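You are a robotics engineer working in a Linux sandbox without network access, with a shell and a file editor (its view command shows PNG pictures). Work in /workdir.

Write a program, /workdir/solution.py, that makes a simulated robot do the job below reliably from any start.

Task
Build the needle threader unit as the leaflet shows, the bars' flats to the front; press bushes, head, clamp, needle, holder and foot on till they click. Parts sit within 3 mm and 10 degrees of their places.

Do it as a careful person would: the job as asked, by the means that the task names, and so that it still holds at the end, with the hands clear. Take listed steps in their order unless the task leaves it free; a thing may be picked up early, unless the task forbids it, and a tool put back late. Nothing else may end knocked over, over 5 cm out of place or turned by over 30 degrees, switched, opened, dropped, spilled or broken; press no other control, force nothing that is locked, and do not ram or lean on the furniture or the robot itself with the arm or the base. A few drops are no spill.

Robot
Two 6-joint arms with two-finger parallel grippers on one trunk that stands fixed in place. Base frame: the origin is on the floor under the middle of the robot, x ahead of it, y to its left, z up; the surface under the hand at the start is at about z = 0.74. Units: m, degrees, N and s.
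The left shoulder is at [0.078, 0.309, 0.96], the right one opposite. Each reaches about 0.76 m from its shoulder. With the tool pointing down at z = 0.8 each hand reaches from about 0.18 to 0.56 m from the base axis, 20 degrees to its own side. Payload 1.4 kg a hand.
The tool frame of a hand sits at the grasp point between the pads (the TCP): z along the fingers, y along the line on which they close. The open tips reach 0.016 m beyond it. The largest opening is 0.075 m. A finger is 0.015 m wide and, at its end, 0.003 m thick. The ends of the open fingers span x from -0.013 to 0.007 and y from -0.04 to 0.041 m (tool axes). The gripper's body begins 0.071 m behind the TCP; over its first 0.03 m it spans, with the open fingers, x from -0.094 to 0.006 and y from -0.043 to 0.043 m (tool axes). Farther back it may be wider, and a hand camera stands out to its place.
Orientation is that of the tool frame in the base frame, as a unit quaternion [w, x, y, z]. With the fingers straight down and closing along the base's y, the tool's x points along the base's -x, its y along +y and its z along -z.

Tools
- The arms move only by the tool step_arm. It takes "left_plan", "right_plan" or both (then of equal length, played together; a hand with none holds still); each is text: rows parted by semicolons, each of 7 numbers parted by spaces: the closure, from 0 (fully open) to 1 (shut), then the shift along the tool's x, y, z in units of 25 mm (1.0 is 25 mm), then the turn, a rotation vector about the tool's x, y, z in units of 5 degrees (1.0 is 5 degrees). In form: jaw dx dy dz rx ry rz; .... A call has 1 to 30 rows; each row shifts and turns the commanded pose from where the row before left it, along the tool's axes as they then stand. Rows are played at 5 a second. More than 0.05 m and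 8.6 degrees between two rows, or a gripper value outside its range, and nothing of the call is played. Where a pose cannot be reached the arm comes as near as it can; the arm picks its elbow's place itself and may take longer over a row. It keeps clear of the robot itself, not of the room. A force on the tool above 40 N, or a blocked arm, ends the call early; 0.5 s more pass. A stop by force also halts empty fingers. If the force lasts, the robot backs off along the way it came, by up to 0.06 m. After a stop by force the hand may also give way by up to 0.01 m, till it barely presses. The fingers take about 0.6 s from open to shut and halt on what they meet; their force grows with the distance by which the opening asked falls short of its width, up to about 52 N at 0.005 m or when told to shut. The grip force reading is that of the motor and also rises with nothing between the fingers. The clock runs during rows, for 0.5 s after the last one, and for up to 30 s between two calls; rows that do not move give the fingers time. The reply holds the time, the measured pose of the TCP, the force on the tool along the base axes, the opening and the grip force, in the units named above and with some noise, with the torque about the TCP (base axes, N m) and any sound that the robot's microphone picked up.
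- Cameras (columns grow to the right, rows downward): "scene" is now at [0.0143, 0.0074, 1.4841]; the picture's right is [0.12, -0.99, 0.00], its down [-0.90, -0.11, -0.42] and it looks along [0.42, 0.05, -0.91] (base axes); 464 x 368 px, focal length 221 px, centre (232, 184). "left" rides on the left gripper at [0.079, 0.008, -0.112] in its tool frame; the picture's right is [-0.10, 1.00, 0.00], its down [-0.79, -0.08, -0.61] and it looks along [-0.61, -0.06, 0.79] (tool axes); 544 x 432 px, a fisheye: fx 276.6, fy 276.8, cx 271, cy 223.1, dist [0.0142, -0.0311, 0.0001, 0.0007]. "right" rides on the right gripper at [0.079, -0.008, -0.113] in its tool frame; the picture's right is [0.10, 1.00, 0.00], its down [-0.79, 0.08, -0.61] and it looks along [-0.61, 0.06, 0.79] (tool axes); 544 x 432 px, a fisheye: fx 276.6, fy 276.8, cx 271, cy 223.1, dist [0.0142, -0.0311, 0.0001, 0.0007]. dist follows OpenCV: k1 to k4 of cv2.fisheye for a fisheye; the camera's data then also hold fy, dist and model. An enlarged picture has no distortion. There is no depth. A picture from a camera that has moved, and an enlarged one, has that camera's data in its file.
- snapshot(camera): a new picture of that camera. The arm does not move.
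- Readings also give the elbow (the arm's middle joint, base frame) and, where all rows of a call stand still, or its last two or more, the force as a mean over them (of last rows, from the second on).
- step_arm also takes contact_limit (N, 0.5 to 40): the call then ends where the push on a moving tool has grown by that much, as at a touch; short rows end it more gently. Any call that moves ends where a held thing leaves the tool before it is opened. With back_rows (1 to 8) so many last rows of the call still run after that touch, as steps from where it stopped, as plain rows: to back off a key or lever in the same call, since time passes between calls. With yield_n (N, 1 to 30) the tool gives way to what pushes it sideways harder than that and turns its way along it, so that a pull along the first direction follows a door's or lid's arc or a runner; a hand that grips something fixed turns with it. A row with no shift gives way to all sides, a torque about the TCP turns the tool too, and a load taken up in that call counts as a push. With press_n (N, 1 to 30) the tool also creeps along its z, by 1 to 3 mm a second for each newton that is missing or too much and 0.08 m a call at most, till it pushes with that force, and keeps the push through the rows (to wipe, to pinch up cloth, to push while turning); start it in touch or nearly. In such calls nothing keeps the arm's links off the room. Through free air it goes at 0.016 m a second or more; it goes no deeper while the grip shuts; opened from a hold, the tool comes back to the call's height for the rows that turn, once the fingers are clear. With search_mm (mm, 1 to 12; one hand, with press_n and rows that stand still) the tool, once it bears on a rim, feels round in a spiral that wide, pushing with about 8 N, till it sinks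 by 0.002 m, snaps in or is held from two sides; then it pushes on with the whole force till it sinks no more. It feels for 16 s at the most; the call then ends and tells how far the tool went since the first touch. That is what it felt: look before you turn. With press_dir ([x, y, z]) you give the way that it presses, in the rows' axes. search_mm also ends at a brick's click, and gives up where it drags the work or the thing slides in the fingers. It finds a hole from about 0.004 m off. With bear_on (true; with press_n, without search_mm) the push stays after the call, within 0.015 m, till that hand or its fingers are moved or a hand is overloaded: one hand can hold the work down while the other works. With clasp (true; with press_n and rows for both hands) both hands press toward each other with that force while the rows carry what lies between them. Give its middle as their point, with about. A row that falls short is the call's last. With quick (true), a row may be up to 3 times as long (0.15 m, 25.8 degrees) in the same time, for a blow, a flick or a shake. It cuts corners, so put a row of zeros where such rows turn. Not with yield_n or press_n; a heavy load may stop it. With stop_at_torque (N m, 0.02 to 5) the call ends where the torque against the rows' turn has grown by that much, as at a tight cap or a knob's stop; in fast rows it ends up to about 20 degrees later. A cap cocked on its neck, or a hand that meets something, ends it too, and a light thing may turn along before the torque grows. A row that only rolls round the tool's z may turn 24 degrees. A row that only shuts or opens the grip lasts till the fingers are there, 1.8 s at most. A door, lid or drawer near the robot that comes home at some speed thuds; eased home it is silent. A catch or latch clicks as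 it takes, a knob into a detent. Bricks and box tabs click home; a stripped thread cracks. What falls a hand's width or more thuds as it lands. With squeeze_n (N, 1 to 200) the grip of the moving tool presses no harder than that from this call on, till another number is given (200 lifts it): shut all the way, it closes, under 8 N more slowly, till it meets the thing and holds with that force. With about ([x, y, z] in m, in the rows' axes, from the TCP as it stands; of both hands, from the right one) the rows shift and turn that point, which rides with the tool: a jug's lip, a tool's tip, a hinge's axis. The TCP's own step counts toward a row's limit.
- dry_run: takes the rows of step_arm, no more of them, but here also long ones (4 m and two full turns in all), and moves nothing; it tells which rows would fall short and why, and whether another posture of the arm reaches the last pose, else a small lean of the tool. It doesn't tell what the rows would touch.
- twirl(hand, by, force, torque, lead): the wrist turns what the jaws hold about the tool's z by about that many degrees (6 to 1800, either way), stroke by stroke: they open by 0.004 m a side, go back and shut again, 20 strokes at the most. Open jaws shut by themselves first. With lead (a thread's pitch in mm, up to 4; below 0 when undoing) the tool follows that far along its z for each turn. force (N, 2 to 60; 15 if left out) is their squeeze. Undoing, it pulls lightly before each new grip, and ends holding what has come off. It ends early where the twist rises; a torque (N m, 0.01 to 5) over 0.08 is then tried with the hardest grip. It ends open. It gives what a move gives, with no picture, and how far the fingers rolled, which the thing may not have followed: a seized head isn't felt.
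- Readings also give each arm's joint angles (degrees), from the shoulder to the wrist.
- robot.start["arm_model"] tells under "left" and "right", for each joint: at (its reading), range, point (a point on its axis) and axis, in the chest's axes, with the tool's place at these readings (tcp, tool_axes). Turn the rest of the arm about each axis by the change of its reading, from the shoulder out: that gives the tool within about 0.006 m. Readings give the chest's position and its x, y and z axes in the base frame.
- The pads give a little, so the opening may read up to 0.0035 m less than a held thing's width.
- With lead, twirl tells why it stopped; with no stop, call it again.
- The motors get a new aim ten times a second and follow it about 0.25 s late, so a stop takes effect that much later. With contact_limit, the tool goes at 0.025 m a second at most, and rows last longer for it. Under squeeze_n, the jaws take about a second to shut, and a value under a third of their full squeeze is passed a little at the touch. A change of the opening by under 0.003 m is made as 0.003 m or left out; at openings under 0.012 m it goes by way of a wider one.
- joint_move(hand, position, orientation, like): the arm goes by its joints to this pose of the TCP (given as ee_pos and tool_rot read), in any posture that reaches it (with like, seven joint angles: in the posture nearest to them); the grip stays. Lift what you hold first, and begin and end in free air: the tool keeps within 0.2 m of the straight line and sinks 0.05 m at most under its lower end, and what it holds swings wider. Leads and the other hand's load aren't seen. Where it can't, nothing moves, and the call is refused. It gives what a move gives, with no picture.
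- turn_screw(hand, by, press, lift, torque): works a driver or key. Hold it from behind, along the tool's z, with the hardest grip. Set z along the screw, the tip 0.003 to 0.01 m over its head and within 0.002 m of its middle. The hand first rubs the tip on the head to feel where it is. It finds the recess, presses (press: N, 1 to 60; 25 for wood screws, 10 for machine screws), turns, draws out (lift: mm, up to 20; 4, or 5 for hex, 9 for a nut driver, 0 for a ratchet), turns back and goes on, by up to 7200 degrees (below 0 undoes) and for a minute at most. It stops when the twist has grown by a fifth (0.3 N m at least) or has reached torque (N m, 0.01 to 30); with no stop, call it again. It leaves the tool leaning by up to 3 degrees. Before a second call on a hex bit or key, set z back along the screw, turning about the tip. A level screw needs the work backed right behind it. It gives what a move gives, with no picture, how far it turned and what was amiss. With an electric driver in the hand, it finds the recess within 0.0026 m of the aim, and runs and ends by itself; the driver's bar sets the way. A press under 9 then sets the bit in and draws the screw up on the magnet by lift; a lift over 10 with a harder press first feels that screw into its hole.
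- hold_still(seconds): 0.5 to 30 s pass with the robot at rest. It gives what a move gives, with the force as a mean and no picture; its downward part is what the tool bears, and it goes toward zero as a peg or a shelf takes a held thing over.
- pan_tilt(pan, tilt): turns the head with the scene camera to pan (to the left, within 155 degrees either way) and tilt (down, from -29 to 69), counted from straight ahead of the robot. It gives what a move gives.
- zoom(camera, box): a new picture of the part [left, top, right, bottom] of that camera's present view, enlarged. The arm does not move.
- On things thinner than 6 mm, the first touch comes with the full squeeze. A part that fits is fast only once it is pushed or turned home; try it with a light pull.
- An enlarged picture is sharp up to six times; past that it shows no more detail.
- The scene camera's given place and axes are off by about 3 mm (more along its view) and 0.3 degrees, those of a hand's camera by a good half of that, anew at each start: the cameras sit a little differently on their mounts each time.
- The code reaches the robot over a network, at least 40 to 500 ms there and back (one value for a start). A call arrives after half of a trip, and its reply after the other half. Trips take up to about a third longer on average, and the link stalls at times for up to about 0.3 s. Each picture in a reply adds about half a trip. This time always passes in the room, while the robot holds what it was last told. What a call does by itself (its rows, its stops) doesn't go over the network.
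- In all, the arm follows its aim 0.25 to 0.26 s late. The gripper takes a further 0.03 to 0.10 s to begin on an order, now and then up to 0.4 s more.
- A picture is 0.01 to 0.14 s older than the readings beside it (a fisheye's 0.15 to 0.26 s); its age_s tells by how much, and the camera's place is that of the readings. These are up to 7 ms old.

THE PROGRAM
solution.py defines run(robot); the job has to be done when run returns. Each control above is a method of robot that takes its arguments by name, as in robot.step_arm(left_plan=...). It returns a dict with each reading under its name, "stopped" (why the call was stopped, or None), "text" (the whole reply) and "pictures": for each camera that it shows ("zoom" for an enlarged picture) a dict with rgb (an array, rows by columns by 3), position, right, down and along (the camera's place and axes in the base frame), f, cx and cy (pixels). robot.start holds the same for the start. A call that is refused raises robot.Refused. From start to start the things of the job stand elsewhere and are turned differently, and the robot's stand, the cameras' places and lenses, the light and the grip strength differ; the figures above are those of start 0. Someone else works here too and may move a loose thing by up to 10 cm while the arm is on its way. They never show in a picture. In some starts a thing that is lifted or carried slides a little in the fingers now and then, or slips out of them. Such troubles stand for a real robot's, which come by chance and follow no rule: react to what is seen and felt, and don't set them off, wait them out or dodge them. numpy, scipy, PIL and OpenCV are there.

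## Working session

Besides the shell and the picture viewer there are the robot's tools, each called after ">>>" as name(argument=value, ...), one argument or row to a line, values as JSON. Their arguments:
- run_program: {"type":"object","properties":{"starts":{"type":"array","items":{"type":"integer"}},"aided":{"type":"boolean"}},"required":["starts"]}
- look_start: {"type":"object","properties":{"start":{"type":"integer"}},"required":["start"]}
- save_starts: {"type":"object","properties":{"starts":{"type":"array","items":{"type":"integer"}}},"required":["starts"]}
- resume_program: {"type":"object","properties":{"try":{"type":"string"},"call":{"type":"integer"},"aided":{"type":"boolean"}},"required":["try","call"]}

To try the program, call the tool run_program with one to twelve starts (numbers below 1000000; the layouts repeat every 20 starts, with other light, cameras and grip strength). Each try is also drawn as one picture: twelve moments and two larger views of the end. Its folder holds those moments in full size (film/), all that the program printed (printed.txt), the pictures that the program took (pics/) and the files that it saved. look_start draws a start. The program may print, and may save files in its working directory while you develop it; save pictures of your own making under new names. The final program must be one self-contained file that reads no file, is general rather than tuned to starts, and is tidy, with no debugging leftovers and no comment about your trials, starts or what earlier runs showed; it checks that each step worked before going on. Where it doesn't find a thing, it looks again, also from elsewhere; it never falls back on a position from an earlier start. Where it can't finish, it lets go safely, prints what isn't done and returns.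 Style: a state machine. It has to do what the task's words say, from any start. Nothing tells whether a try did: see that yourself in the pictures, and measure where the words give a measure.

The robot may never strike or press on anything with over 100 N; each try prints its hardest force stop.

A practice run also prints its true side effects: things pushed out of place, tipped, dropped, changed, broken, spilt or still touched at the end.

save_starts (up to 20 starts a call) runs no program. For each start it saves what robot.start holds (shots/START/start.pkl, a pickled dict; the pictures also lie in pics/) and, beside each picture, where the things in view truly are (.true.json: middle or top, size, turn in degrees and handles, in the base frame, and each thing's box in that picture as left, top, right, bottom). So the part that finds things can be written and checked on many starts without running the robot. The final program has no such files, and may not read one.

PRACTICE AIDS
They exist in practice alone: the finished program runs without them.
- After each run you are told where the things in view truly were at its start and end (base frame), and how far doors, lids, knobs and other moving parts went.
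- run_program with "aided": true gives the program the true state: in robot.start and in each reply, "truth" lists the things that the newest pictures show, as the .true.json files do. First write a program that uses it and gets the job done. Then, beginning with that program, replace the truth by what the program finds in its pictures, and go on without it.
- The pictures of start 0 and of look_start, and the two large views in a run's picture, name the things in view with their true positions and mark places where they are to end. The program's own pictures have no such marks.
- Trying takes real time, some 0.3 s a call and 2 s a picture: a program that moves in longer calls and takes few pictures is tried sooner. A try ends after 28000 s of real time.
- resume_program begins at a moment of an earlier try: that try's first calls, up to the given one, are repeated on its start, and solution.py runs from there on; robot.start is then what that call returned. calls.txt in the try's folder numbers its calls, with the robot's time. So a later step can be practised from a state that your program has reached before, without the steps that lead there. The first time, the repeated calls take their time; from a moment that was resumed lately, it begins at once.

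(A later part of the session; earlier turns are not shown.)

View /tmp/a.png

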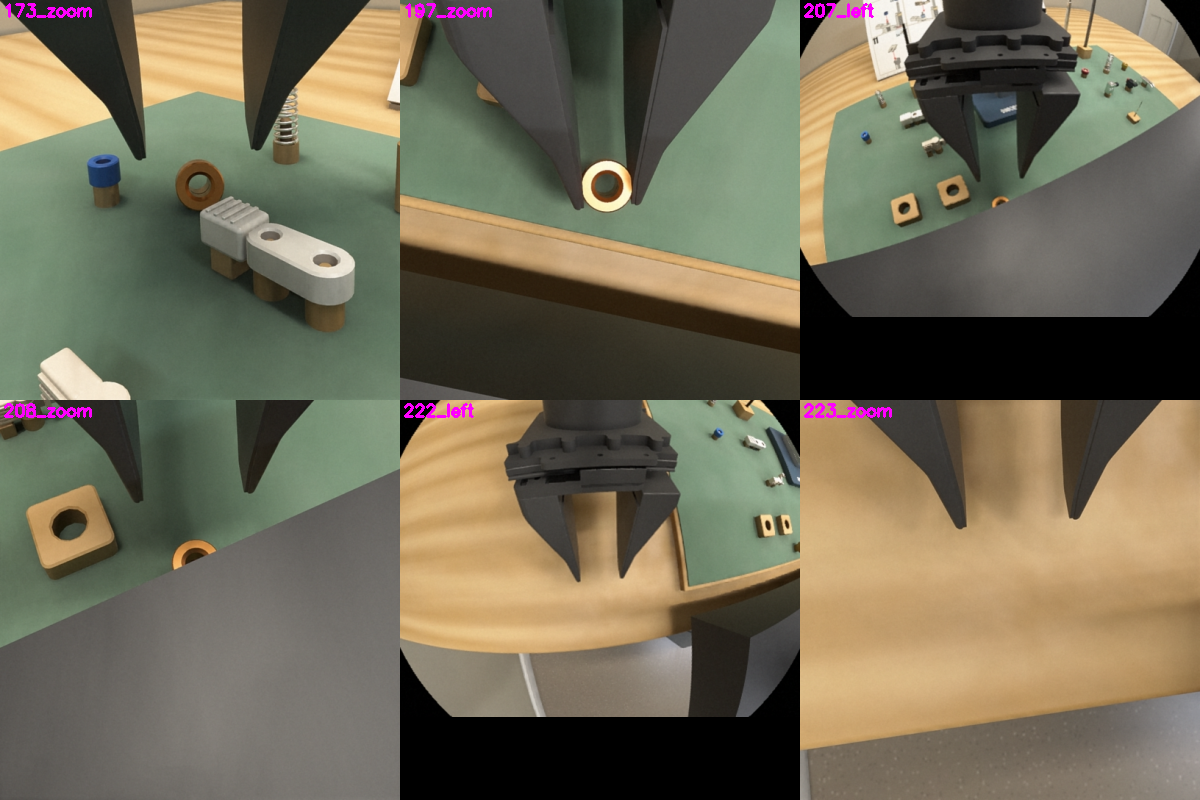

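```bash
cd /workdir; sed -n 1,146p src/s7*; sed -n 1,94p src/s6* | grep -n -i -B1 -A3 "plate"
```

```text
# ---------------------------------------------------------------- planning grips and routes

LANDING_LEANS = range(-32, 46, 4)
LYING = 12      # the cost of leaving a part lying


def grip_pose(part, yaw, lean):
    """The tool's pose, in the part's axes, for a grip from that direction."""
    axes = tool_axes(yaw, lean)
    place = part.grip - axes @ [5.4 - 4.2 * max(0, 1 - lean / 30), 0, 15.5]
    place[2] = part.grip[2] - min(axes[2] @ [x, 0, 15.5] for x in (-3.6, 6.2))
    return pose(place, axes)


class Space:
    """The room that the things on the bench leave to a hand; where it is tight, less is spared and more grips are tried."""

    def __init__(self, bodies, tight=False):
        self.bodies, self.tight = bodies, tight
        self.placed = [(body, inverse(body.world())) for body in bodies]
        self.yaws = range(-180, 180, 4 if tight else 15)

    def clear(self, place, radius):
        return all(body.shape.distance(carry(back, [place]), radius) >= radius for body, back in self.placed if body.name != 'room')

    def room(self, hand, T, opening, limit, held=None):
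        """The least room round the hand at pose T; the palm is given some more than the fingers."""
        pieces = [(finger.shape, T @ pose((0, sign * opening / 2, 0)), 0) for finger, sign in zip(hand.fingers, (1, -1))]
        pieces += [(hand.tool.shape, T, -2 if self.tight else 9)] + ([(held.shape, T @ held.local, 0)] if held else [])
        return min(self.arm_room(hand, T, limit), *(body.shape.gap(shape, back @ place, limit + extra) - extra
                                                    for shape, place, extra in pieces for body, back in self.placed))

    def arm_room(self, hand, T, limit):
        """The least room round the forearm and the wrist."""
        q, radius = joints(hand.side, T @ hand.misread), 40 if self.tight else 48
        if q is None:
            return limit
        elbow, wrist, centre = joint_frames(hand.side, q)[0][2:5]
        points = np.r_[np.linspace(elbow, wrist, 9), np.linspace(wrist, centre, 3)[1:]]
        return min(body.shape.distance(carry(back, points), limit + radius) for body, back in self.placed) - radius

    def hidden(self, eye, place):
        """The share of the surroundings of a place that is hidden from the eye."""
        points = place + np.c_[circle(0, 0, 8, 8), np.ones(8)]
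        return np.any([body.shape.hides(carry(back, points), carry(back, eye)) for body, back in self.placed], axis=0).mean()

    def route(self, hand, goal, opening, held=None):
        """Joint angles to pass on a free way to the goal, or None."""
        ends = hand.tool.local, goal
        last = hand.errors.joints_for(goal)
        if last is None:
            return None
        rooms = [min(self.room(hand, T, opening, 25, held) - 1.5, 16) for T in ends]
        ample, widening = (13, [0.05, 0.05, 0]) if self.tight else (22, [0.2, 0.2, 0.04])

        def free(path):
            for start, end in zip([hand.q] + path, path):
                for q in np.linspace(start, end, int(np.abs(end - start).max() / (1.5 * DEG)) + 2)[1:]:
                    T = hand.errors.true_pose(q)
                    need = min(ample, *(room + np.linalg.norm((T[:3, 3] - E[:3, 3]) * widening) for room, E in zip(rooms, ends)))
                    if self.room(hand, T, opening, need + 1, held) < need:
                        return False
            return True

        def over(T, height, inward):
            place = T[:3, 3] + unit(np.r_[60 - T[0, 3], 300 * hand.side - T[1, 3], 0]) * inward
            axis = np.cross(unit(T[:3, 3] - [60, 300 * hand.side, 0]), UP)
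            for lean in (0, 12, 24, 36, -12, -24):
                via = pose((*place[:2], max(height, place[2])), turn(axis * lean * DEG) @ T[:3, :3])
                if hand.margin(via) > 3:
                    return [hand.errors.joints_for(via)]
            return []

        if free([last]):
            return [last]
        for height in np.arange(min(T[2, 3] for T in ends) + 35, 1150, 35):
            for inward in (0, 60, -40):
                first, second = (over(T, height, inward) if inward or height > T[2, 3] + 10 else [] for T in ends)
                for path in (first, second, first + second):
                    if path and free(path + [last]):
                        return path + [last]
        return None


class Station:
    """A grip on a part at one end of its journey, with what speaks against it."""

    def __init__(self, hand, part, place, grip, rise, fitting=False):
        self.hand, self.part, self.place, self.grip, self.rise, self.fitting = hand, part, place, grip, rise, fitting
        self.tool, self.gate, self.cost, self.checked = place @ grip, rise - 12, np.inf, False
        self.width = self.opening = self.way_out = self.stand_off = None
        if hand.margin(self.tool) < 0:
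            return
        q, high = (hand.errors.joints_for(T) for T in (self.tool, raised(self.tool, rise)))
        margin = min(joint_margin(q), joint_margin(high))
        if margin > 3:
            strain = -(part.press + 3) * jacobian(hand.side, q)[2] / STIFFNESS * bool(fitting and part.press)
            stretch = np.exp((45 * DEG - min(q[2], high[2])) / (12 * DEG))
            if joint_margin(q + strain) > 2:
                wrist = ((q[4] - np.pi / 2) / DEG / 50) ** 2 + (q[5] / DEG / 80) ** 2 + np.sum((strain[3:] / (12 * DEG)) ** 2)
                distance = np.linalg.norm(self.tool[:2, 3] - [60, 300 * hand.side])
                failures = sum(np.abs(step_between(T, self.tool) / np.repeat([15, 7 * DEG], 3)).max() < 1 for T in part.failures)
                self.cost = 4 * np.exp(-(margin - 3) / 7) + (10 if fitting else 2) * stretch + wrist + distance / 400 + 1.5 * failures

    def fits(self, gap):
        """Whether fingers that have closed to this gap may hold the part."""
        return max(self.part.width - 3.5 if tilt(self.place) < 15 else self.part.width / 2 - 0.8, 0.2) < gap < self.width + 1.5

    def backed(self, T, distance=None):
        return pose(self.way_out * (distance or self.stand_off)) @ T

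    def slack(self):
        """The error with which the fingers may close: along them, across them and upward."""
        across = self.tool[:3, 1]
        return np.column_stack([1.2 * np.cross(across, UP), 0.7 * across, UP * (2 if self.part.lift > 20 else 0.6)])

    def find_way_out(self, space):
        """Chooses the fingers' opening and the shortest straight way that takes them clear of the part; gives its cost."""
        hand, whole = self.hand, Space(space.bodies + [Body('part', self.place, None, self.part.shape)], space.tight)
        ways = [way for angle in (0, 25, -25, 50) for way in [self.tool[:3, :3] @ about(1, -angle * DEG) @ -UP] if way[2] > 0.15]
        for play in (14, 10, 7):
            self.opening = max(self.width + play, 13)
            if space.room(hand, self.tool, self.opening + 2, 1) < 0.6:
                continue
            for self.stand_off in (35, 50, 65, 80):
                for self.way_out in ways:
                    end = self.backed(self.tool)
                    if hand.margin(end) > 3 and whole.room(hand, end, self.opening, 13) > 12 and all(
                            space.room(hand, self.backed(self.tool, d), self.opening + 2 + min(d / 10, 3), 4) > min(0.6 + d / 15, 3)
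                            for d in np.arange(4, self.stand_off, 6)):
                        return (14 - play) / 3 + self.stand_off / 60
        return np.inf

    def check(self, space):
        """Adds what the neighbours have against it: the fingers' play and the camera's view."""
        self.checked, hand = True, self.hand
        self.width = self.part.width if abs(self.grip[2, 1]) < 0.5 else np.ptp(self.part.shape.points @ self.grip[:3, 1])
        heights = np.r_[np.arange(0, self.rise, 6), self.rise]
        if any(space.room(hand, raised(self.tool, h), self.width, 2) < 0.6 + min(h / 10, 1) for h in heights):
            self.cost = np.inf
        else:
            hidden = sum(space.hidden(carry(T, hand.mount[:3, 3]), carry(T @ inverse(self.grip), self.part.grip))
                         for T in (raised(self.tool, self.rise), self.tool))
            self.cost += self.find_way_out(space) + 4 * hidden
54-        self.stands, self.frame, self.room = (Body(name, np.eye(4), self.board, shapes[name]) for name in ('stands', 'frame', 'room'))
55:        self.plate = Body('plate', np.eye(4), None, Shape(box(-120, 163, -420, 420, 835, 869)))
56-        self.deck = Body('deck', np.eye(4), self.frame, Shape(box(-53, 53, -73, 73, BASE - 0.1, BASE, 6)))
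57-        label = box(-50, -39, -51, 51, BASE, BASE + 0.1)
58-        self.on_deck = Body('tower and label', np.eye(4), self.frame, Shape(*shapes['frame'].solids[1:], label))
--
71-    def obstacles(self, but=None):
72:        return self.things(but)[1:] + [self.room, self.plate]
73-
74-    def seat_place(self, part, height=0.0):
75-        """Where the part's origin is when it is so high over its seat, as its carrier now stands."""
```

```bash
cd /workdir; grep -n -i "stop\|limit" runs/059_start558/calls.txt | head -3 | cut -c1-200; cut -c1-60 runs/059_start558/calls.txt | awk 'NR>85 && NR<150' | awk '{printf "%s:%s(%d) ", $1, substr($4,1,4), $2}'; echo; ls runs/059_start558/pics | grep png | tr '\n' ' ' | cut -c380-1000
```

```text
86:step(169) 87:step(170) 88:step(172) 89:step(175) 90:step(178) 91:step(180) 92:step(182) 93:step(184) 94:step(187) 95:step(188) 96:step(190) 97:step(194) 98:zoom(194) 99:join(198) 100:step(200) 101:step(204) 102:snap(205) 103:zoom(205) 104:zoom(206) 105:step(210) 106:step(212) 107:step(213) 108:step(215) 109:step(216) 110:step(217) 111:step(219) 112:step(222) 113:step(223) 114:step(225) 115:zoom(225) 116:hold(226) 117:step(228) 118:step(232) 119:join(236) 120:step(238) 121:step(241) 122:snap(241) 123:zoom(242) 124:step(250) 125:step(253) 126:pan_(255) 127:snap(255) 128:zoom(255) 129:zoom(256) 130:zoom(256) 131:zoom(257) 132:zoom(257) 133:zoom(258) 134:join(263) 135:step(265) 136:step(273) 137:step(276) 138:snap(276) 139:zoom(277) 140:zoom(278) 141:step(282) 142:step(283) 143:step(286) 144:step(287) 145:zoom(288) 146:step(289) 147:step(291) 148:step(292) 149:step(295) 
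.png 084_zoom.png 090_zoom.png 094_left.png 095_zoom.png 098_zoom.png 105_zoom.png 122_zoom.png 127_left.png 128_zoom.png 129_zoom.png 142_zoom.png 150_left.png 151_zoom.png 156_scene.png 157_zoom.png 158_zoom.png 159_zoom.png 160_zoom.png 161_zoom.png 162_zoom.png 168_left.png 169_zoom.png 170_zoom.png 176_zoom.png 181_zoom.png 185_left.png 186_zoom.png 195_zoom.png 212_zoom.png 217_left.png 218_zoom.png 222_zoom.png 229_zoom.png 233_left.png 234_zoom.png 239_zoom.png 256_zoom.png 261_left.png 262_zoom.png 268_zoom.png 278_zoom.png 282_left.png 283_zoom.png 296_zoom.png 298_zoom.png 303_zoom.png 317_zoom.png 321_
```

```bash
cd /workdir; cmp solution.py dev/v059.py && echo same; wc -l src/* solution.py; ls runs | tail -30
```

```text
same
   127 src/s1_geometry.py
   182 src/s2_shapes.py
   106 src/s3_model.py
   270 src/s4_vision.py
   325 src/s5_hand.py
   237 src/s6_bench.py
   249 src/s7_plan.py
   515 src/s8_job.py
  2011 solution.py
  4022 total
054_start533
054_start535
054_start539
055_start528
056_start535
057_start540
057_start541
057_start542
057_start543
057_start544
057_start545
057_start546
057_start547
057_start548
057_start549
057_start550
057_start551
058_start548
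059_start552
059_start553
059_start554
059_start555
059_start556
059_start557
059_start558
059_start559
059_start560
059_start564
059_start568
059_start571
```

```bash
cd /workdir; cat src/s7*
```

```text
# ---------------------------------------------------------------- planning grips and routes

LANDING_LEANS = range(-32, 46, 4)
LYING = 12      # the cost of leaving a part lying


def grip_pose(part, yaw, lean):
    """The tool's pose, in the part's axes, for a grip from that direction."""
    axes = tool_axes(yaw, lean)
    place = part.grip - axes @ [5.4 - 4.2 * max(0, 1 - lean / 30), 0, 15.5]
    place[2] = part.grip[2] - min(axes[2] @ [x, 0, 15.5] for x in (-3.6, 6.2))
    return pose(place, axes)


class Space:
    """The room that the things on the bench leave to a hand; where it is tight, less is spared and more grips are tried."""

    def __init__(self, bodies, tight=False):
        self.bodies, self.tight = bodies, tight
        self.placed = [(body, inverse(body.world())) for body in bodies]
        self.yaws = range(-180, 180, 4 if tight else 15)

    def clear(self, place, radius):
        return all(body.shape.distance(carry(back, [place]), radius) >= radius for body, back in self.placed if body.name != 'room')

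    def room(self, hand, T, opening, limit, held=None):
        """The least room round the hand at pose T; the palm is given some more than the fingers."""
        pieces = [(finger.shape, T @ pose((0, sign * opening / 2, 0)), 0) for finger, sign in zip(hand.fingers, (1, -1))]
        pieces += [(hand.tool.shape, T, -2 if self.tight else 9)] + ([(held.shape, T @ held.local, 0)] if held else [])
        return min(self.arm_room(hand, T, limit), *(body.shape.gap(shape, back @ place, limit + extra) - extra
                                                    for shape, place, extra in pieces for body, back in self.placed))

    def arm_room(self, hand, T, limit):
        """The least room round the forearm and the wrist."""
        q, radius = joints(hand.side, T @ hand.misread), 40 if self.tight else 48
        if q is None:
            return limit
        elbow, wrist, centre = joint_frames(hand.side, q)[0][2:5]
        points = np.r_[np.linspace(elbow, wrist, 9), np.linspace(wrist, centre, 3)[1:]]
        return min(body.shape.distance(carry(back, points), limit + radius) for body, back in self.placed) - radius

    def hidden(self, eye, place):
        """The share of the surroundings of a place that is hidden from the eye."""
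        points = place + np.c_[circle(0, 0, 8, 8), np.ones(8)]
        return np.any([body.shape.hides(carry(back, points), carry(back, eye)) for body, back in self.placed], axis=0).mean()

    def route(self, hand, goal, opening, held=None):
        """Joint angles to pass on a free way to the goal, or None."""
        ends = hand.tool.local, goal
        last = hand.errors.joints_for(goal)
        if last is None:
            return None
        rooms = [min(self.room(hand, T, opening, 25, held) - 1.5, 16) for T in ends]
        ample, widening = (13, [0.05, 0.05, 0]) if self.tight else (22, [0.2, 0.2, 0.04])

        def free(path):
            for start, end in zip([hand.q] + path, path):
                for q in np.linspace(start, end, int(np.abs(end - start).max() / (1.5 * DEG)) + 2)[1:]:
                    T = hand.errors.true_pose(q)
                    need = min(ample, *(room + np.linalg.norm((T[:3, 3] - E[:3, 3]) * widening) for room, E in zip(rooms, ends)))
                    if self.room(hand, T, opening, need + 1, held) < need:
                        return False
            return True

        def over(T, height, inward):
            place = T[:3, 3] + unit(np.r_[60 - T[0, 3], 300 * hand.side - T[1, 3], 0]) * inward
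            axis = np.cross(unit(T[:3, 3] - [60, 300 * hand.side, 0]), UP)
            for lean in (0, 12, 24, 36, -12, -24):
                via = pose((*place[:2], max(height, place[2])), turn(axis * lean * DEG) @ T[:3, :3])
                if hand.margin(via) > 3:
                    return [hand.errors.joints_for(via)]
            return []

        if free([last]):
            return [last]
        for height in np.arange(min(T[2, 3] for T in ends) + 35, 1150, 35):
            for inward in (0, 60, -40):
                first, second = (over(T, height, inward) if inward or height > T[2, 3] + 10 else [] for T in ends)
                for path in (first, second, first + second):
                    if path and free(path + [last]):
                        return path + [last]
        return None


class Station:
    """A grip on a part at one end of its journey, with what speaks against it."""

    def __init__(self, hand, part, place, grip, rise, fitting=False):
        self.hand, self.part, self.place, self.grip, self.rise, self.fitting = hand, part, place, grip, rise, fitting
        self.tool, self.gate, self.cost, self.checked = place @ grip, rise - 12, np.inf, False
        self.width = self.opening = self.way_out = self.stand_off = None
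        if hand.margin(self.tool) < 0:
            return
        q, high = (hand.errors.joints_for(T) for T in (self.tool, raised(self.tool, rise)))
        margin = min(joint_margin(q), joint_margin(high))
        if margin > 3:
            strain = -(part.press + 3) * jacobian(hand.side, q)[2] / STIFFNESS * bool(fitting and part.press)
            stretch = np.exp((45 * DEG - min(q[2], high[2])) / (12 * DEG))
            if joint_margin(q + strain) > 2:
                wrist = ((q[4] - np.pi / 2) / DEG / 50) ** 2 + (q[5] / DEG / 80) ** 2 + np.sum((strain[3:] / (12 * DEG)) ** 2)
                distance = np.linalg.norm(self.tool[:2, 3] - [60, 300 * hand.side])
                failures = sum(np.abs(step_between(T, self.tool) / np.repeat([15, 7 * DEG], 3)).max() < 1 for T in part.failures)
                self.cost = 4 * np.exp(-(margin - 3) / 7) + (10 if fitting else 2) * stretch + wrist + distance / 400 + 1.5 * failures

    def fits(self, gap):
        """Whether fingers that have closed to this gap may hold the part."""
        return max(self.part.width - 3.5 if tilt(self.place) < 15 else self.part.width / 2 - 0.8, 0.2) < gap < self.width + 1.5

    def backed(self, T, distance=None):
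        return pose(self.way_out * (distance or self.stand_off)) @ T

    def slack(self):
        """The error with which the fingers may close: along them, across them and upward."""
        across = self.tool[:3, 1]
        return np.column_stack([1.2 * np.cross(across, UP), 0.7 * across, UP * (2 if self.part.lift > 20 else 0.6)])

    def find_way_out(self, space):
        """Chooses the fingers' opening and the shortest straight way that takes them clear of the part; gives its cost."""
        hand, whole = self.hand, Space(space.bodies + [Body('part', self.place, None, self.part.shape)], space.tight)
        ways = [way for angle in (0, 25, -25, 50) for way in [self.tool[:3, :3] @ about(1, -angle * DEG) @ -UP] if way[2] > 0.15]
        for play in (14, 10, 7):
            self.opening = max(self.width + play, 13)
            if space.room(hand, self.tool, self.opening + 2, 1) < 0.6:
                continue
            for self.stand_off in (35, 50, 65, 80):
                for self.way_out in ways:
                    end = self.backed(self.tool)
                    if hand.margin(end) > 3 and whole.room(hand, end, self.opening, 13) > 12 and all(
                            space.room(hand, self.backed(self.tool, d), self.opening + 2 + min(d / 10, 3), 4) > min(0.6 + d / 15, 3)
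                            for d in np.arange(4, self.stand_off, 6)):
                        return (14 - play) / 3 + self.stand_off / 60
        return np.inf

    def check(self, space):
        """Adds what the neighbours have against it: the fingers' play and the camera's view."""
        self.checked, hand = True, self.hand
        self.width = self.part.width if abs(self.grip[2, 1]) < 0.5 else np.ptp(self.part.shape.points @ self.grip[:3, 1])
        heights = np.r_[np.arange(0, self.rise, 6), self.rise]
        if any(space.room(hand, raised(self.tool, h), self.width, 2) < 0.6 + min(h / 10, 1) for h in heights):
            self.cost = np.inf
        else:
            hidden = sum(space.hidden(carry(T, hand.mount[:3, 3]), carry(T @ inverse(self.grip), self.part.grip))
                         for T in (raised(self.tool, self.rise), self.tool))
            self.cost += self.find_way_out(space) + 4 * hidden


def cheapest(pairs, space):
    """Yields the possible pairs of stations, given as (extra cost, pick, place), the best first."""
    while pairs := [pair for pair in pairs if pair[1].cost + pair[2].cost < np.inf]:
        best = _, pick, place = min(pairs, key=lambda pair: pair[0] + pair[1].cost + pair[2].cost)
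        if pick.checked and place.checked:
            pairs.remove(best)
            yield pick, place
        else:
            (place if pick.checked else pick).check(space)


def plan_transfer(bench, hands, part, space, start):
    """The best pair of stations for taking the upright part from start to its seat, or None."""
    seat, pairs = bench.frame.world() @ part.seat, []
    for hand in hands:
        for lean in (0, 4, 8, 12, 16, 20, 25, 30, 35, 40, 45, 50):
            picks = [Station(hand, part, start, grip_pose(part, yaw, lean), part.lift) for yaw in part.yaws or space.yaws]
            places = [Station(hand, part, seat, grip_pose(part, yaw, lean), part.gate + 12, True)
                      for yaw in part.yaws or range(-180, 180, 15)]
            combined = zip(picks, places) if part.yaws else ((a, b) for a in picks if a.cost < np.inf for b in places)
            pairs += [(((lean - 25) / 18) ** 2, a, b) for a, b in combined]
    return next(cheapest(pairs, space), None)


def loose_grips(part, start, space):
    """Grips on a part in any resting pose, in its axes, each with how far it is off the middle; the fingers close along the floor."""
    if tilt(start) < 15:
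        return [(0, grip_pose(part, yaw, lean)) for yaw in part.yaws or space.yaws for lean in (0, 10, 20, 30, 40, 50)]
    heading, floor = np.arctan2(start[1, 2], start[0, 2]) / DEG, carry(start, part.shape.points)[:, 2].min()
    grips = []
    for yaw in range(-180, 180, 15) if tilt(start) > 165 else heading + np.arange(0, 360, 90):
        for lean, ahead, above in product(range(-32, 46, 7), *([(0, 3, 6), (2, 5)] if space.tight else [(0,), (2,)])):
            axes = tool_axes(yaw, lean)
            if abs(start[:3, 2] @ axes[:, 1]) < 0.5:
                middle = np.minimum(part.grip + 2.4 * UP, part.shape.bounds[1] - 3.4 * UP)
            else:
                middle = sum(part.shape.bounds) / 2
            tool = pose(carry(start, middle) - axes @ [1.3, 0, 11] + np.cross(axes[:, 1], UP) * ahead, axes)
            lowest = carry(tool, [(-3.6, 0, 15.5), (6.2, 0, 15.5)])[:, 2].min()
            grips.append((ahead + above, inverse(start) @ raised(tool, max(floor + above - lowest, 0))))
    return grips


def landing_cost(grip, lean):
    """What speaks against letting go of a part with the hand leaning so: it should come to stand, or else to lie."""
    angle = tilt(tool_axes(0, lean) @ grip[:3, :3].T)
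    return angle / 5 if angle < 16 else LYING + abs(angle - 78) / 8 if 45 < angle < 120 else np.inf


def relay_picks(hands, part, space, start, limit=np.inf):
    """Yields the stations for picking up a part that is to be set down again, the most promising first."""
    picks = []
    for off, grip in loose_grips(part, start, space):
        cost = min(landing_cost(grip, lean) for lean in LANDING_LEANS)
        stations = [Station(hand, part, start, grip, part.lift) for hand in hands if cost < limit]
        picks += [(cost + off / 2, pick, pick) for pick in stations]
    return (pick for pick, _ in cheapest(picks, space))


def plan_relay(bench, hands, part, space, start):
    """The best pair of stations for setting the part down on the board, more upright or handier than it is, or None."""
    radius = 15 + np.ptp(part.shape.points[:, :2], axis=0).max() / 2
    grid = np.mgrid[-155:101:25, -275:276:25, 0:1].reshape(3, -1).T + MAT * UP
    spots = [spot for spot in carry(bench.board.local, grid) if space.clear(spot + 6 * UP, radius)]
    for pick in islice(relay_picks(hands, part, space, start), 6):
        hand, grip, pairs = pick.hand, pick.grip, []
        handy = np.array([330, 150 * hand.side, BOARD_HEIGHT])
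        for spot in sorted(spots, key=lambda spot: np.linalg.norm(spot - handy))[:60:4]:
            bearing = np.arctan2(spot[1] - 300 * hand.side, spot[0] - 60) / DEG
            for yaw in bearing + np.array([0, -50, 50, -95, 95]):
                for lean in sorted(LANDING_LEANS, key=lambda lean: landing_cost(grip, lean))[:4]:
                    place = pose(spot, tool_axes(yaw, lean) @ grip[:3, :3].T)
                    place = raised(place, spot[2] - carry(place, part.shape.points)[:, 2].min())
                    cost = landing_cost(grip, lean) + np.linalg.norm(spot - handy) / 100
                    pairs.append((cost, pick, Station(hand, part, place, grip, 20)))
        tried = []
        for _, place in cheapest(pairs, space):
            rest = settled(part, place.place)
            if all(np.abs(rest - other)[:3, 3].max() > 30 or rest[:3, 2] @ other[:3, 2] < 0.9 for other in tried):
                if tilt(rest) < 15:
                    onward = plan_transfer(bench, hands, part, space, rest)
                else:
                    onward = any(relay_picks(hands, part, space, rest, LYING))
                if onward:
                    return pick, place
                tried.append(rest)
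            if len(tried) > 4:
                break
    return None


def plan_move(bench, hands, part):
    """The stations for the part's next move: to its seat if that can be, and with room to spare if that can be."""
    start = part.world()
    for loose in bench.rods:
        loose.local = loose.seat if loose.done else loose.local
    for space in Space(bench.obstacles(part)), Space(bench.obstacles(part), tight=True):
        stations = tilt(start) < 15 and plan_transfer(bench, hands, part, space, start) or plan_relay(bench, hands, part, space, start)
        if stations:
            return stations
    return None
```

```bash
cd /workdir; cat src/s8*
```

```text
# ---------------------------------------------------------------- the job

HOVER = 4.5     # how far over its gate a part is lined up
SOCKET = 9      # how much too high a rod stands that has missed its lower hole
TRIES = 30      # plans and searches for one part
MISSES = 5      # attempts at a seat with one grip
TROUBLES = 25   # interrupted states in all


class Job:
    """The state machine. Each state is a method that gives the next one."""

    def __init__(self, robot):
        self.robot, self.bench = robot, Bench(robot)
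        self.hands = [Hand(robot, 'left'), Hand(robot, 'right')]
        self.hand = self.part = self.pick = self.place = self.grip = self.hold = None
        self.tries = self.misses = self.releases = self.troubles = self.width = 0
        self.vacant, self.silent = [], []

    def run(self):
        state = self.survey
        while state:
            try:
                state = state()
            except (Interrupted, self.robot.Refused) as trouble:
                print(f'{state.__name__} was cut short: {trouble}')
                self.troubles += 1
                state = self.report if self.troubles > 2 * TROUBLES else state if state in (self.survey, self.finish) else self.recover

    def spent(self):
        """Counts a try, and tells whether it is time to give up."""
        self.tries += 1
        return self.tries > TRIES or self.troubles > TROUBLES

    # seeing

    def held(self, hand):
        return next((part for part in self.bench.parts if part.parent is hand.tool), None)

    def holding(self):
        """Whether the fingers' gap still suits the part; on the needle they may read as shut."""
        return self.hand.gap > self.width / 2 - 0.4

    def observe(self, hand, box, free, but):
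        """Fits the poses of the hand and the free parts to a new picture; gives None where the bench does not bear the fit out."""
        view = hand.view(box)
        hand.tool.cov = hand.errors.predict(hand.q)
        bodies = [body for body in self.bench.things(but) if view.takes_in(body)] or [self.bench.board]
        rods = [body for body in self.bench.rods if body.done and body in bodies]
        for body in rods:
            body.local, body.cov = body.seat, spread([0.2, 0.2, 0.05], [0.35, 0.35, 2])
        fit = Fit([view], bodies, bodies + hand.screens + [self.bench.plate], [hand.tool, *free])
        fit.solve(rods)
        support, count = fit.support([body for body in bodies if body is not self.part and body.weight > 0.2])
        if support < 0.28 and count > 150:
            for body, prior in zip(fit.free, fit.priors):
                body.local = prior
            return None
        hand.errors.correct(hand.q, hand.tool.local, fit.cov[:6, :6])
        for k, part in enumerate(free, 1):
            part.cov = fit.cov[6 * k:6 * k + 6, 6 * k:6 * k + 6]
        return fit

    def look(self, hand, places=None, size=130, free=(), but=None):
        """Corrects the poses by a picture: a whole one, or one enlarged round some places."""
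        frame = self.bench.frame
        for attempt in range(3):
            if fit := self.observe(hand, None if places is None else hand.lens.box_round(places, size * (1 + attempt / 3)), free, but):
                return fit
            hand.errors.doubt()
            frame.cov = spread([6, 6, 0.05], [0.05, 0.05, 3])
            self.observe(hand, None, [frame] if attempt else [], but)
        raise Interrupted('the pictures do not show the bench where it should be')

    def see_part(self):
        """Looks at the part that is to be picked up; tells whether the picture shows it."""
        part, loose = self.part, self.part.parent is None
        if loose:
            part.cov = part.cov + lying_spread(part.local, 0.5, 2)
        fit = self.look(self.hand, carry(part.world(), part.grip), 160, [part] if loose else [])
        if loose and tilt(part.local) < 15:
            part.local = upright(part.local)
        return fit.support([part])[0] > (1.5 * part.proof if loose else 0.25)

    def landmark(self):
        """A place beside the held part's goal that is rich in edges."""
        return carry(self.bench.frame.world(), (0, 5, 96)) if self.place.fitting else self.spot()

    def reconsider(self, fit, start, cov):
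        """Fits the part to the same picture from another start; keeps that pose if it shows clearly better, and tells so."""
        part = self.part
        first, old = (part.local, part.cov), Fit(fit.views, [part], fit.obstacles, [part])
        part.local, part.cov = start, cov
        new = Fit(fit.views, [part], fit.obstacles, [part])
        new.solve()
        second, step = (part.local, new.cov), step_between(first[0], part.local)
        gained = new.support([part], step)
        part.local = first[0]
        lost = old.support([part], step)
        better = gained[0] > lost[0] + 0.1 + 3 / (min(gained[1], lost[1]) + 1)
        part.local, part.cov = second if better else first
        return better

    def see_held(self, whole=False):
        """Looks at the held part and its goal, and notices if it has slid in the fingers; gives how well it shows."""
        hand, part = self.hand, self.part
        part.local, part.cov = self.hold
        places = None if whole else [part.world()[:3, 3] + 8 * UP, self.landmark()]
        fit = self.look(hand, places, 130 if self.place.fitting else 200, [part])
        if self.reconsider(fit, self.hold[0], self.hold[1] + sliding_spread(part.local)):
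            self.hold = part.local, part.cov + spread(0.3, 0.6)
        fit.resample()
        return fit.support([part])[0]

    def feel_rim(self, pushed=False):
        """A part that bears on the gate's rim tells what the camera judges worst: how far away it is.

        One that seems just past the gate may be jammed in it, unless a push or several attempts have got it no farther.
        """
        part, error = self.part, min(self.depth() - self.place.gate, 3)
        least = -3 if pushed or self.misses % MISSES == 2 else 0
        if error > least or error < -2.5 and part in self.bench.rods and self.place.fitting:
            sight = part.local[:3, 3] - self.hand.camera.local[:3, 3]
            part.local = pose(sight * error / -(self.hand.tool.local[2, :3] @ sight)) @ part.local
            self.hold = part.local, spread(0.25, 0.6)

    def gauge(self, hand):
        """Touches the frame's top lightly with the shut fingertips, which tells how far from the camera they are."""
        spot, space = carry(self.bench.frame.world(), (9, 8, 96)), Space(self.bench.obstacles())
        bearing = np.arctan2(spot[1] - 300 * hand.side, spot[0] - 60) / DEG
        for lean, swing in product((20, 25, 30, 35, 40, 45), (0, -15, 15)):
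            goal = pose(spot, tool_axes(bearing + swing, lean)) @ pose(-TIP)
            if min(hand.margin(goal), hand.margin(raised(goal, 25))) > 6 and space.room(hand, raised(goal, 8), 0, 8) > 6:
                break
        else:
            return
        self.go(hand, raised(goal, 25), 0.01)
        self.look(hand)
        self.look(hand, spot)
        hand.slide(raised(goal, 8), 3)
        hand.slide(raised(goal, -2), 1.5, free=False)
        hand.play([hand.q + hand.pushing(TIP, force) for force in (5, 8, 10, 10, 8, 6)])
        self.look(hand, spot)
        error = carry(hand.tool.local, TIP)[2] - spot[2] - TIP_MARGIN
        if abs(error) < 4:
            hand.lengthen(error * np.clip(abs(error) / 0.8, 0.5, 1))
        hand.slide(raised(goal, 25), 4, free=False)

    def viewpoints(self, hand):
        x, y, _ = self.bench.board.local[:3, 3]
        return [pose((min(x - 70, 380), max(y * hand.side + across, 10) * hand.side, BOARD_HEIGHT + height),
                     tool_axes(yaw * hand.side, 15))
                for across, height, yaw in ((110, 240, -20), (170, 200, 10))]

    def sweep(self):
        """Yields sets of pictures of the bench, each with what screens them: from the head first, then from the hands."""
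        yield self.bench.overview([]), []
        for hand in self.hands:
            for goal in self.viewpoints(hand):
                self.go(hand, goal)
                whole = self.look(hand).views[0]
                places = [place for place in self.bench.patches() if whole.contains(whole.project(place))]
                yield [hand.view(whole.box_round(place, 220)) for place in places], hand.screens
            self.park(hand)

    def unvisited(self, T):
        return all(np.linalg.norm(T[:3, 3] - place) > 10 for place in self.vacant)

    # moving

    def go(self, hand, goal, opening=None):
        """Moves the hand round the things to the goal; the fingers take a new opening at the end that has more room for that."""
        held = self.held(hand)
        spaces = [Space(self.bench.obstacles(held), tight) for tight in (False, True)]
        if opening:
            gaps = np.linspace(hand.gap, opening, 5)
            here, there = (min(spaces[1].room(hand, T, gap, 8) for gap in gaps) for T in (hand.tool.local, goal))
            if here >= there:
                hand.open_to(opening)
                opening = None
        path = next(filter(None, (space.route(hand, goal, hand.gap, held) for space in spaces)), None)
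        if path is None:
            raise Interrupted('there is no free way')
        hand.travel(path)
        if opening:
            hand.open_to(opening)

    def park(self, hand):
        if np.abs(hand.q - hand.rest).max() > 10 * DEG:
            self.go(hand, hand.errors.true_pose(hand.rest))

    def spot(self, height=0.0):
        """Where the part's origin is when it is so high over its goal."""
        return self.bench.seat_place(self.part, height) if self.place.fitting else self.place.place[:3, 3] + height * UP

    def target(self, height):
        """The tool's pose that holds the part so high over its goal."""
        return pose(self.spot(height), (self.place.tool @ inverse(self.grip))[:3, :3]) @ inverse(self.part.local)

    def depth(self):
        """How far the part is over its goal."""
        return self.part.world()[2, 3] - self.spot()[2]

    def stations_below(self):
        """Those of the two stations at or over which the part is."""
        return [station for station in (self.pick, self.place) if np.linalg.norm((self.part.world() - station.place)[:2, 3]) < 12]

    def coax(self, height):
        """Lowers the part by the shoulder alone, and stirs it where it bears on a rim; tells whether it got below that height."""
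        hand, base = self.hand, self.hand.q
        rate = -hand.miss(hand.tool.local, self.part.local[:3, 3])[1][2, 1]
        turns = hand.lead(np.ones(6), base)[1] + np.array([-0.5, *(self.depth() - height + np.array([0, 2.5, 5]))]) / rate
        for first, last in zip(turns, turns[1:]):
            if self.depth() > height:
                hand.play([base + np.eye(6)[1] * angle for angle in np.linspace(first, last, 4)])
        for radius in (0.5, 1.2, 2):
            if self.depth() > height:
                hand.wiggle(radius)
        return self.depth() <= height

    # states: finding the next part

    def survey(self):
        """Finds the board, and tunes each hand to it."""
        for hand in self.hands:
            hand.jump(hand.rest)
        if self.troubles > TROUBLES or not self.bench.find_board():
            return self.report
        for hand in self.hands:
            hand.calibrate()
            for goal in self.viewpoints(hand):
                self.go(hand, goal)
                self.look(hand)
            self.gauge(hand)
            self.park(hand)
        return self.choose

    def choose(self):
        self.part = next((part for part in self.bench.parts if not part.done), None)
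        self.tries, self.releases, self.vacant, self.hand = 0, 0, [], None
        if self.part is None:
            return self.finish
        self.part.weight = 1
        for hand in self.hands:
            hand.clicks = 0
        return self.plan if self.part.known else self.search

    def search(self):
        """Takes the part to be on its stand, unless that was seen empty; else looks the bench over for it."""
        part, board = self.part, self.bench.board
        if self.spent():
            return self.finish
        if part.home and self.unvisited(board.local @ pose(part.home)):
            part.put(board, pose(part.home))
            return self.plan
        twins = [other for other in self.bench.parts if other.shape is part.shape and not other.done]
        for twin in twins:
            twin.parent, twin.known = None, False
        for hand in self.hands:
            self.park(hand)
        for views, screens in self.sweep():
            for twin, place in zip(twins, filter(self.unvisited, self.bench.scan(part, views, screens))):
                twin.put(None, place)
            if part.known:
                return self.plan
        self.tries, self.vacant = self.tries + 5, []
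        return self.search

    def plan(self):
        part = self.part
        if self.spent():
            return self.finish
        stations = plan_move(self.bench, self.hands, part)
        if stations is None:
            return self.miss_part
        self.pick, self.place = stations
        if part.parent is self.bench.named[part.onto]:
            self.pick = self.place
            part.local = part.local if part.yaws else pose(part.local[:3, 3])
        self.hand, self.misses = self.pick.hand, 0
        return self.approach

    def miss_part(self):
        """The part is not to be had where it was taken to be."""
        self.vacant.append(self.part.world()[:3, 3])
        return self.search

    # states: picking it up

    def approach(self):
        hand, part = self.hand, self.part
        self.park(self.hands[hand is self.hands[0]])
        hand.steady()
        self.go(hand, self.pick.backed(part.world() @ self.pick.grip), self.pick.opening)
        if part.parent is None:
            self.look(hand, but=part)
            return self.identify
        self.look(hand)
        self.see_part()
        return self.grasp

    def identify(self):
        """A close look at a loose part, which may be gone, or lie otherwise than it seemed from afar."""
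        part, planned = self.part, self.part.local
        middle = carry(planned, sum(part.shape.bounds) / 2)
        view = self.look(self.hand, middle, 180, but=part).views[0]
        if self.bench.match(part, view, middle, 14, self.hand.screens) < 1.5 * part.proof:
            part.put(None, planned)
            return self.miss_part
        found = part.local
        if not part.yaws and found[:3, 2] @ planned[:3, 2] > 0.9:
            found = pose(found[:3, 3], turn(np.cross(planned[:3, 2], found[:3, 2])) @ planned[:3, :3])
        part.put(None, found)
        if not self.see_part():
            return self.miss_part
        change = step_between(planned, part.local) / np.repeat([2, 8 * DEG], 3)
        return self.grasp if np.abs(change).max() < min(1 + self.tries / 4, 3) else self.plan

    def grasp(self):
        """Closes the fingers on the part. One that does not show on its stand or its seat is still felt for there."""
        hand, part, pick = self.hand, self.part, self.pick
        point, near = carry(inverse(pick.grip), part.grip), pick.backed(part.world() @ pick.grip, 14)
        hand.slide(near)
        hand.settle(near, point, 2 * np.eye(3), 4)
        hand.slide(part.world() @ pick.grip, 3)
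        for attempt in range(3):
            off = hand.settle(part.world() @ pick.grip, point, pick.slack() * (1 if attempt else 1.4), 2.5 if part.yaws else 8)
            if attempt and off < 2:
                break
            seen = self.see_part()
            if part.parent is None and not seen:
                raise Interrupted(f'the {part.name} is not between the fingers')
        hand.grip(part.squeeze)
        if not pick.fits(hand.gap):
            if part.faint or not seen:
                part.known = False
                self.vacant.append(part.world()[:3, 3])
            raise Interrupted(f'the fingers closed to {hand.gap:.1f} mm')
        if part.parent is None:
            across = hand.tool.local[:3, 1]
            part.local = pose(across * (across @ (carry(hand.tool.local, point) - carry(part.local, part.grip)))) @ part.local
        part.cov = part.cov + (lying_spread(part.local, 0.7, 2) if part.parent is None else spread(0, [0, 0, part.roll]))
        self.look(hand, carry(part.world(), part.grip), 160, [part])
        part.attach(hand.tool, part.cov + spread(0.2, 0.5))
        self.grip, self.hold, self.width = pick.grip, (part.local, part.cov), hand.gap
        return self.insert if pick is self.place and self.releases % 3 else self.lift

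    def lift(self):
        """Raises the part clear of its stand or its seat."""
        rise = max([8] + [station.place[2, 3] + station.rise + 3 - self.part.world()[2, 3] for station in self.stations_below()])
        self.hand.slide(raised(self.hand.tool.local, rise), 4, free=False)
        return self.carry

    # states: fitting it, or setting it down

    def carry(self):
        hand = self.hand
        self.go(hand, self.target(self.place.gate + 14))
        if self.misses:
            self.look(hand)
        else:
            self.see_held(whole=True)
        shown = self.see_held()
        return self.align if self.holding() and (hand.gap > 0.2 or shown > 0.1) else self.search

    def align(self):
        """Brings the part to a few mm short of the gate, on the arc along which the shoulder alone will lower it."""
        hand, part = self.hand, self.part
        for attempt in range(4):
            goal, point = self.target(self.place.gate), part.local[:3, 3]
            way = unit(hand.miss(goal, point)[1][:3, 1])
            goal = pose(-HOVER * way) @ goal
            if attempt == 0:
                hand.slide(pose(-way) @ goal, 3)
            if hand.settle(goal, point, 0.5 * np.eye(3) + 1.6 * np.outer(way, way), 2.5 if part.yaws else 30) < 2 and attempt:
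                break
            self.see_held()
        return self.engage

    def pressed(self):
        return self.place.fitting and self.part.press

    def engage(self):
        if self.coax(self.place.gate - 2.5):
            return self.insert
        if self.pressed() and self.depth() < self.place.gate - 1.2 + 0.4 * min(self.misses, 2):
            return self.press
        self.feel_rim()
        return self.back_off

    def insert(self):
        while self.depth() > 0.8:
            before = self.depth()
            self.hand.slide(self.target(max(before - 15, -1)), 3, free=False)
            if before - self.depth() < min(4, before / 3):
                if self.depth() < 3.5:
                    break
                if not self.coax(self.depth() - 2):
                    if self.pressed() or self.depth() < self.place.gate - 9:
                        break
                    self.feel_rim()
                    return self.back_off
        return self.press if self.pressed() else self.release

    def press(self):
        """Pushes straight down, harder by steps. The click often comes only as the fingers open."""
        hand, part = self.hand, self.part
        base, push = hand.q, part.press + min(2 * (self.misses + self.releases), 6)
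        try:
            for shares in (0.25, 0.25, 0.5, 0.5), (0.65, 0.75, 0.75, 0.75, 0.5), (0.7, 0.85, 1, 1, 1, 1, 0.75, 0.5):
                if hand.clicks <= 0:
                    hand.play([base + hand.pushing(part.local[:3, 3], share * push) for share in shares])
            hand.play([(hand.aim + hand.q) / 2, hand.q, hand.q])
        except Interrupted as stop:
            print(f'the push on the {part.name} ended: {stop}')
        if hand.clicks <= 0:
            self.see_held()
        if hand.clicks > 0 or self.depth() < 0.55 * part.gate:
            return self.release
        self.feel_rim(pushed=True)
        return self.back_off

    def back_off(self):
        """Starts the fitting afresh; after too many misses the part goes back, to be gripped anew."""
        if self.pressed() and self.hand.clicks > 0:
            return self.release
        self.misses += 1
        if self.misses == MISSES:
            self.part.failures += [self.pick.tool, self.place.tool]
            self.pick, self.place = self.place, self.pick
        if self.misses == 2 * MISSES and self.place in self.stations_below():
            self.hand.slide(self.target(0), 3, free=False)
        return self.lift if self.misses < 2 * MISSES else self.release

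    def release(self):
        hand, part = self.hand, self.part
        hand.open_to(self.place.opening)
        if self.place.fitting:
            self.releases += 1
            part.put(None, pose(self.spot(), upright(part.world())[:3, :3]))
            part.attach(self.bench.named[part.onto], spread([0.3, 0.3, 2], [1, 1, 3]))
        else:
            part.put(None, settled(part, part.world()))
        hand.slide(self.place.backed(hand.tool.local))
        return self.check if self.place.fitting else self.search if part.home and self.misses >= MISSES else self.plan

    def check(self):
        """A push fit has to have clicked, and any other part to be seen at its seat; a faint one may be felt there instead."""
        hand, part = self.hand, self.part
        seated, top = part.local, carry(part.world(), (0, 0, part.shape.bounds[1][2]))
        for height in (0, 0, part.gate / 2):
            part.local, part.cov = stepped(seated, np.r_[height * UP, 0, 0, 0]), spread([0.3, 0.3, 2 + height / 1.5], [1, 1, 3])
            fit = self.look(hand, [top + height * UP, self.landmark()], 130, [part])
            seen = fit.support([part])[0] > part.proof or part.faint and self.pick is self.place
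            if seen or part.faint:
                break
        if part in self.bench.rods:
            self.reconsider(fit, stepped(part.local, np.r_[SOCKET * UP, 0, 0, 0]), spread([0.3, 0.3, 1], [1, 1, 3]))
        offset = step_between(seated, part.local)
        down = seen and offset[2] < (5 if part.faint else 2.5)
        if part.press and hand.clicks <= 0 and down and self.releases > 6:
            self.silent.append(part.name)
        elif not (hand.clicks > 0 if part.press else down):
            part.failures.append(self.place.tool)
            return self.plan if seen or part.faint else self.search
        part.local, part.done, part.weight = stepped(seated, offset * [0, 0, 0, 0, 0, 1]), True, part.idle_weight
        if hand.clicks < 0:
            self.bench.push_fit_under(part).done = False
        return self.choose

    # states: troubles and the end

    def recover(self):
        """Works out from the fingers where an interrupted step has left the part."""
        hand, part = self.hand, self.part
        if hand is None:
            return self.search
        hand.wait(0.5)
        if part.parent is hand.tool:
            if self.holding():
                self.misses = self.misses if self.place.fitting else max(self.misses, MISSES - 2)
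                return self.back_off
            if self.place in self.stations_below() and self.depth() < self.place.gate:
                return self.release
            part.parent, part.known = None, False
        part.failures.append(self.pick.tool)
        for station in {self.pick, self.place}:
            if np.linalg.norm((hand.tool.local - station.tool)[:3, 3]) < 30:
                hand.open_to(station.opening)
                hand.slide(station.backed(hand.tool.local))
        return self.plan if part.known else self.search

    def finish(self):
        for hand in self.hands:
            self.park(hand)
        return self.report

    def report(self):
        missing = [part.name for part in self.bench.parts if not part.done]
        if self.silent:
            print('In place, but not heard to click: ' + ', '.join(self.silent))
        print('Not done: ' + ', '.join(missing) if missing else 'All parts are fitted.')


def sliding_spread(held):
    """The covariance, in its own axes, of a part that may slide and swivel between the pads; held is its pose in the tool's axes."""
    back = held[:3, :3].T
    shift = np.block([[back, back @ np.cross(np.eye(3), held[:3, 3] - [0, 0, 10]).T], [np.zeros((3, 3)), back]])
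    return shift @ spread([2, 0.1, 2], [0.3, 4, 0.3]) @ shift.T + spread([0, 0, 3.5], 0)


def run(robot):
    Job(robot).run()
```

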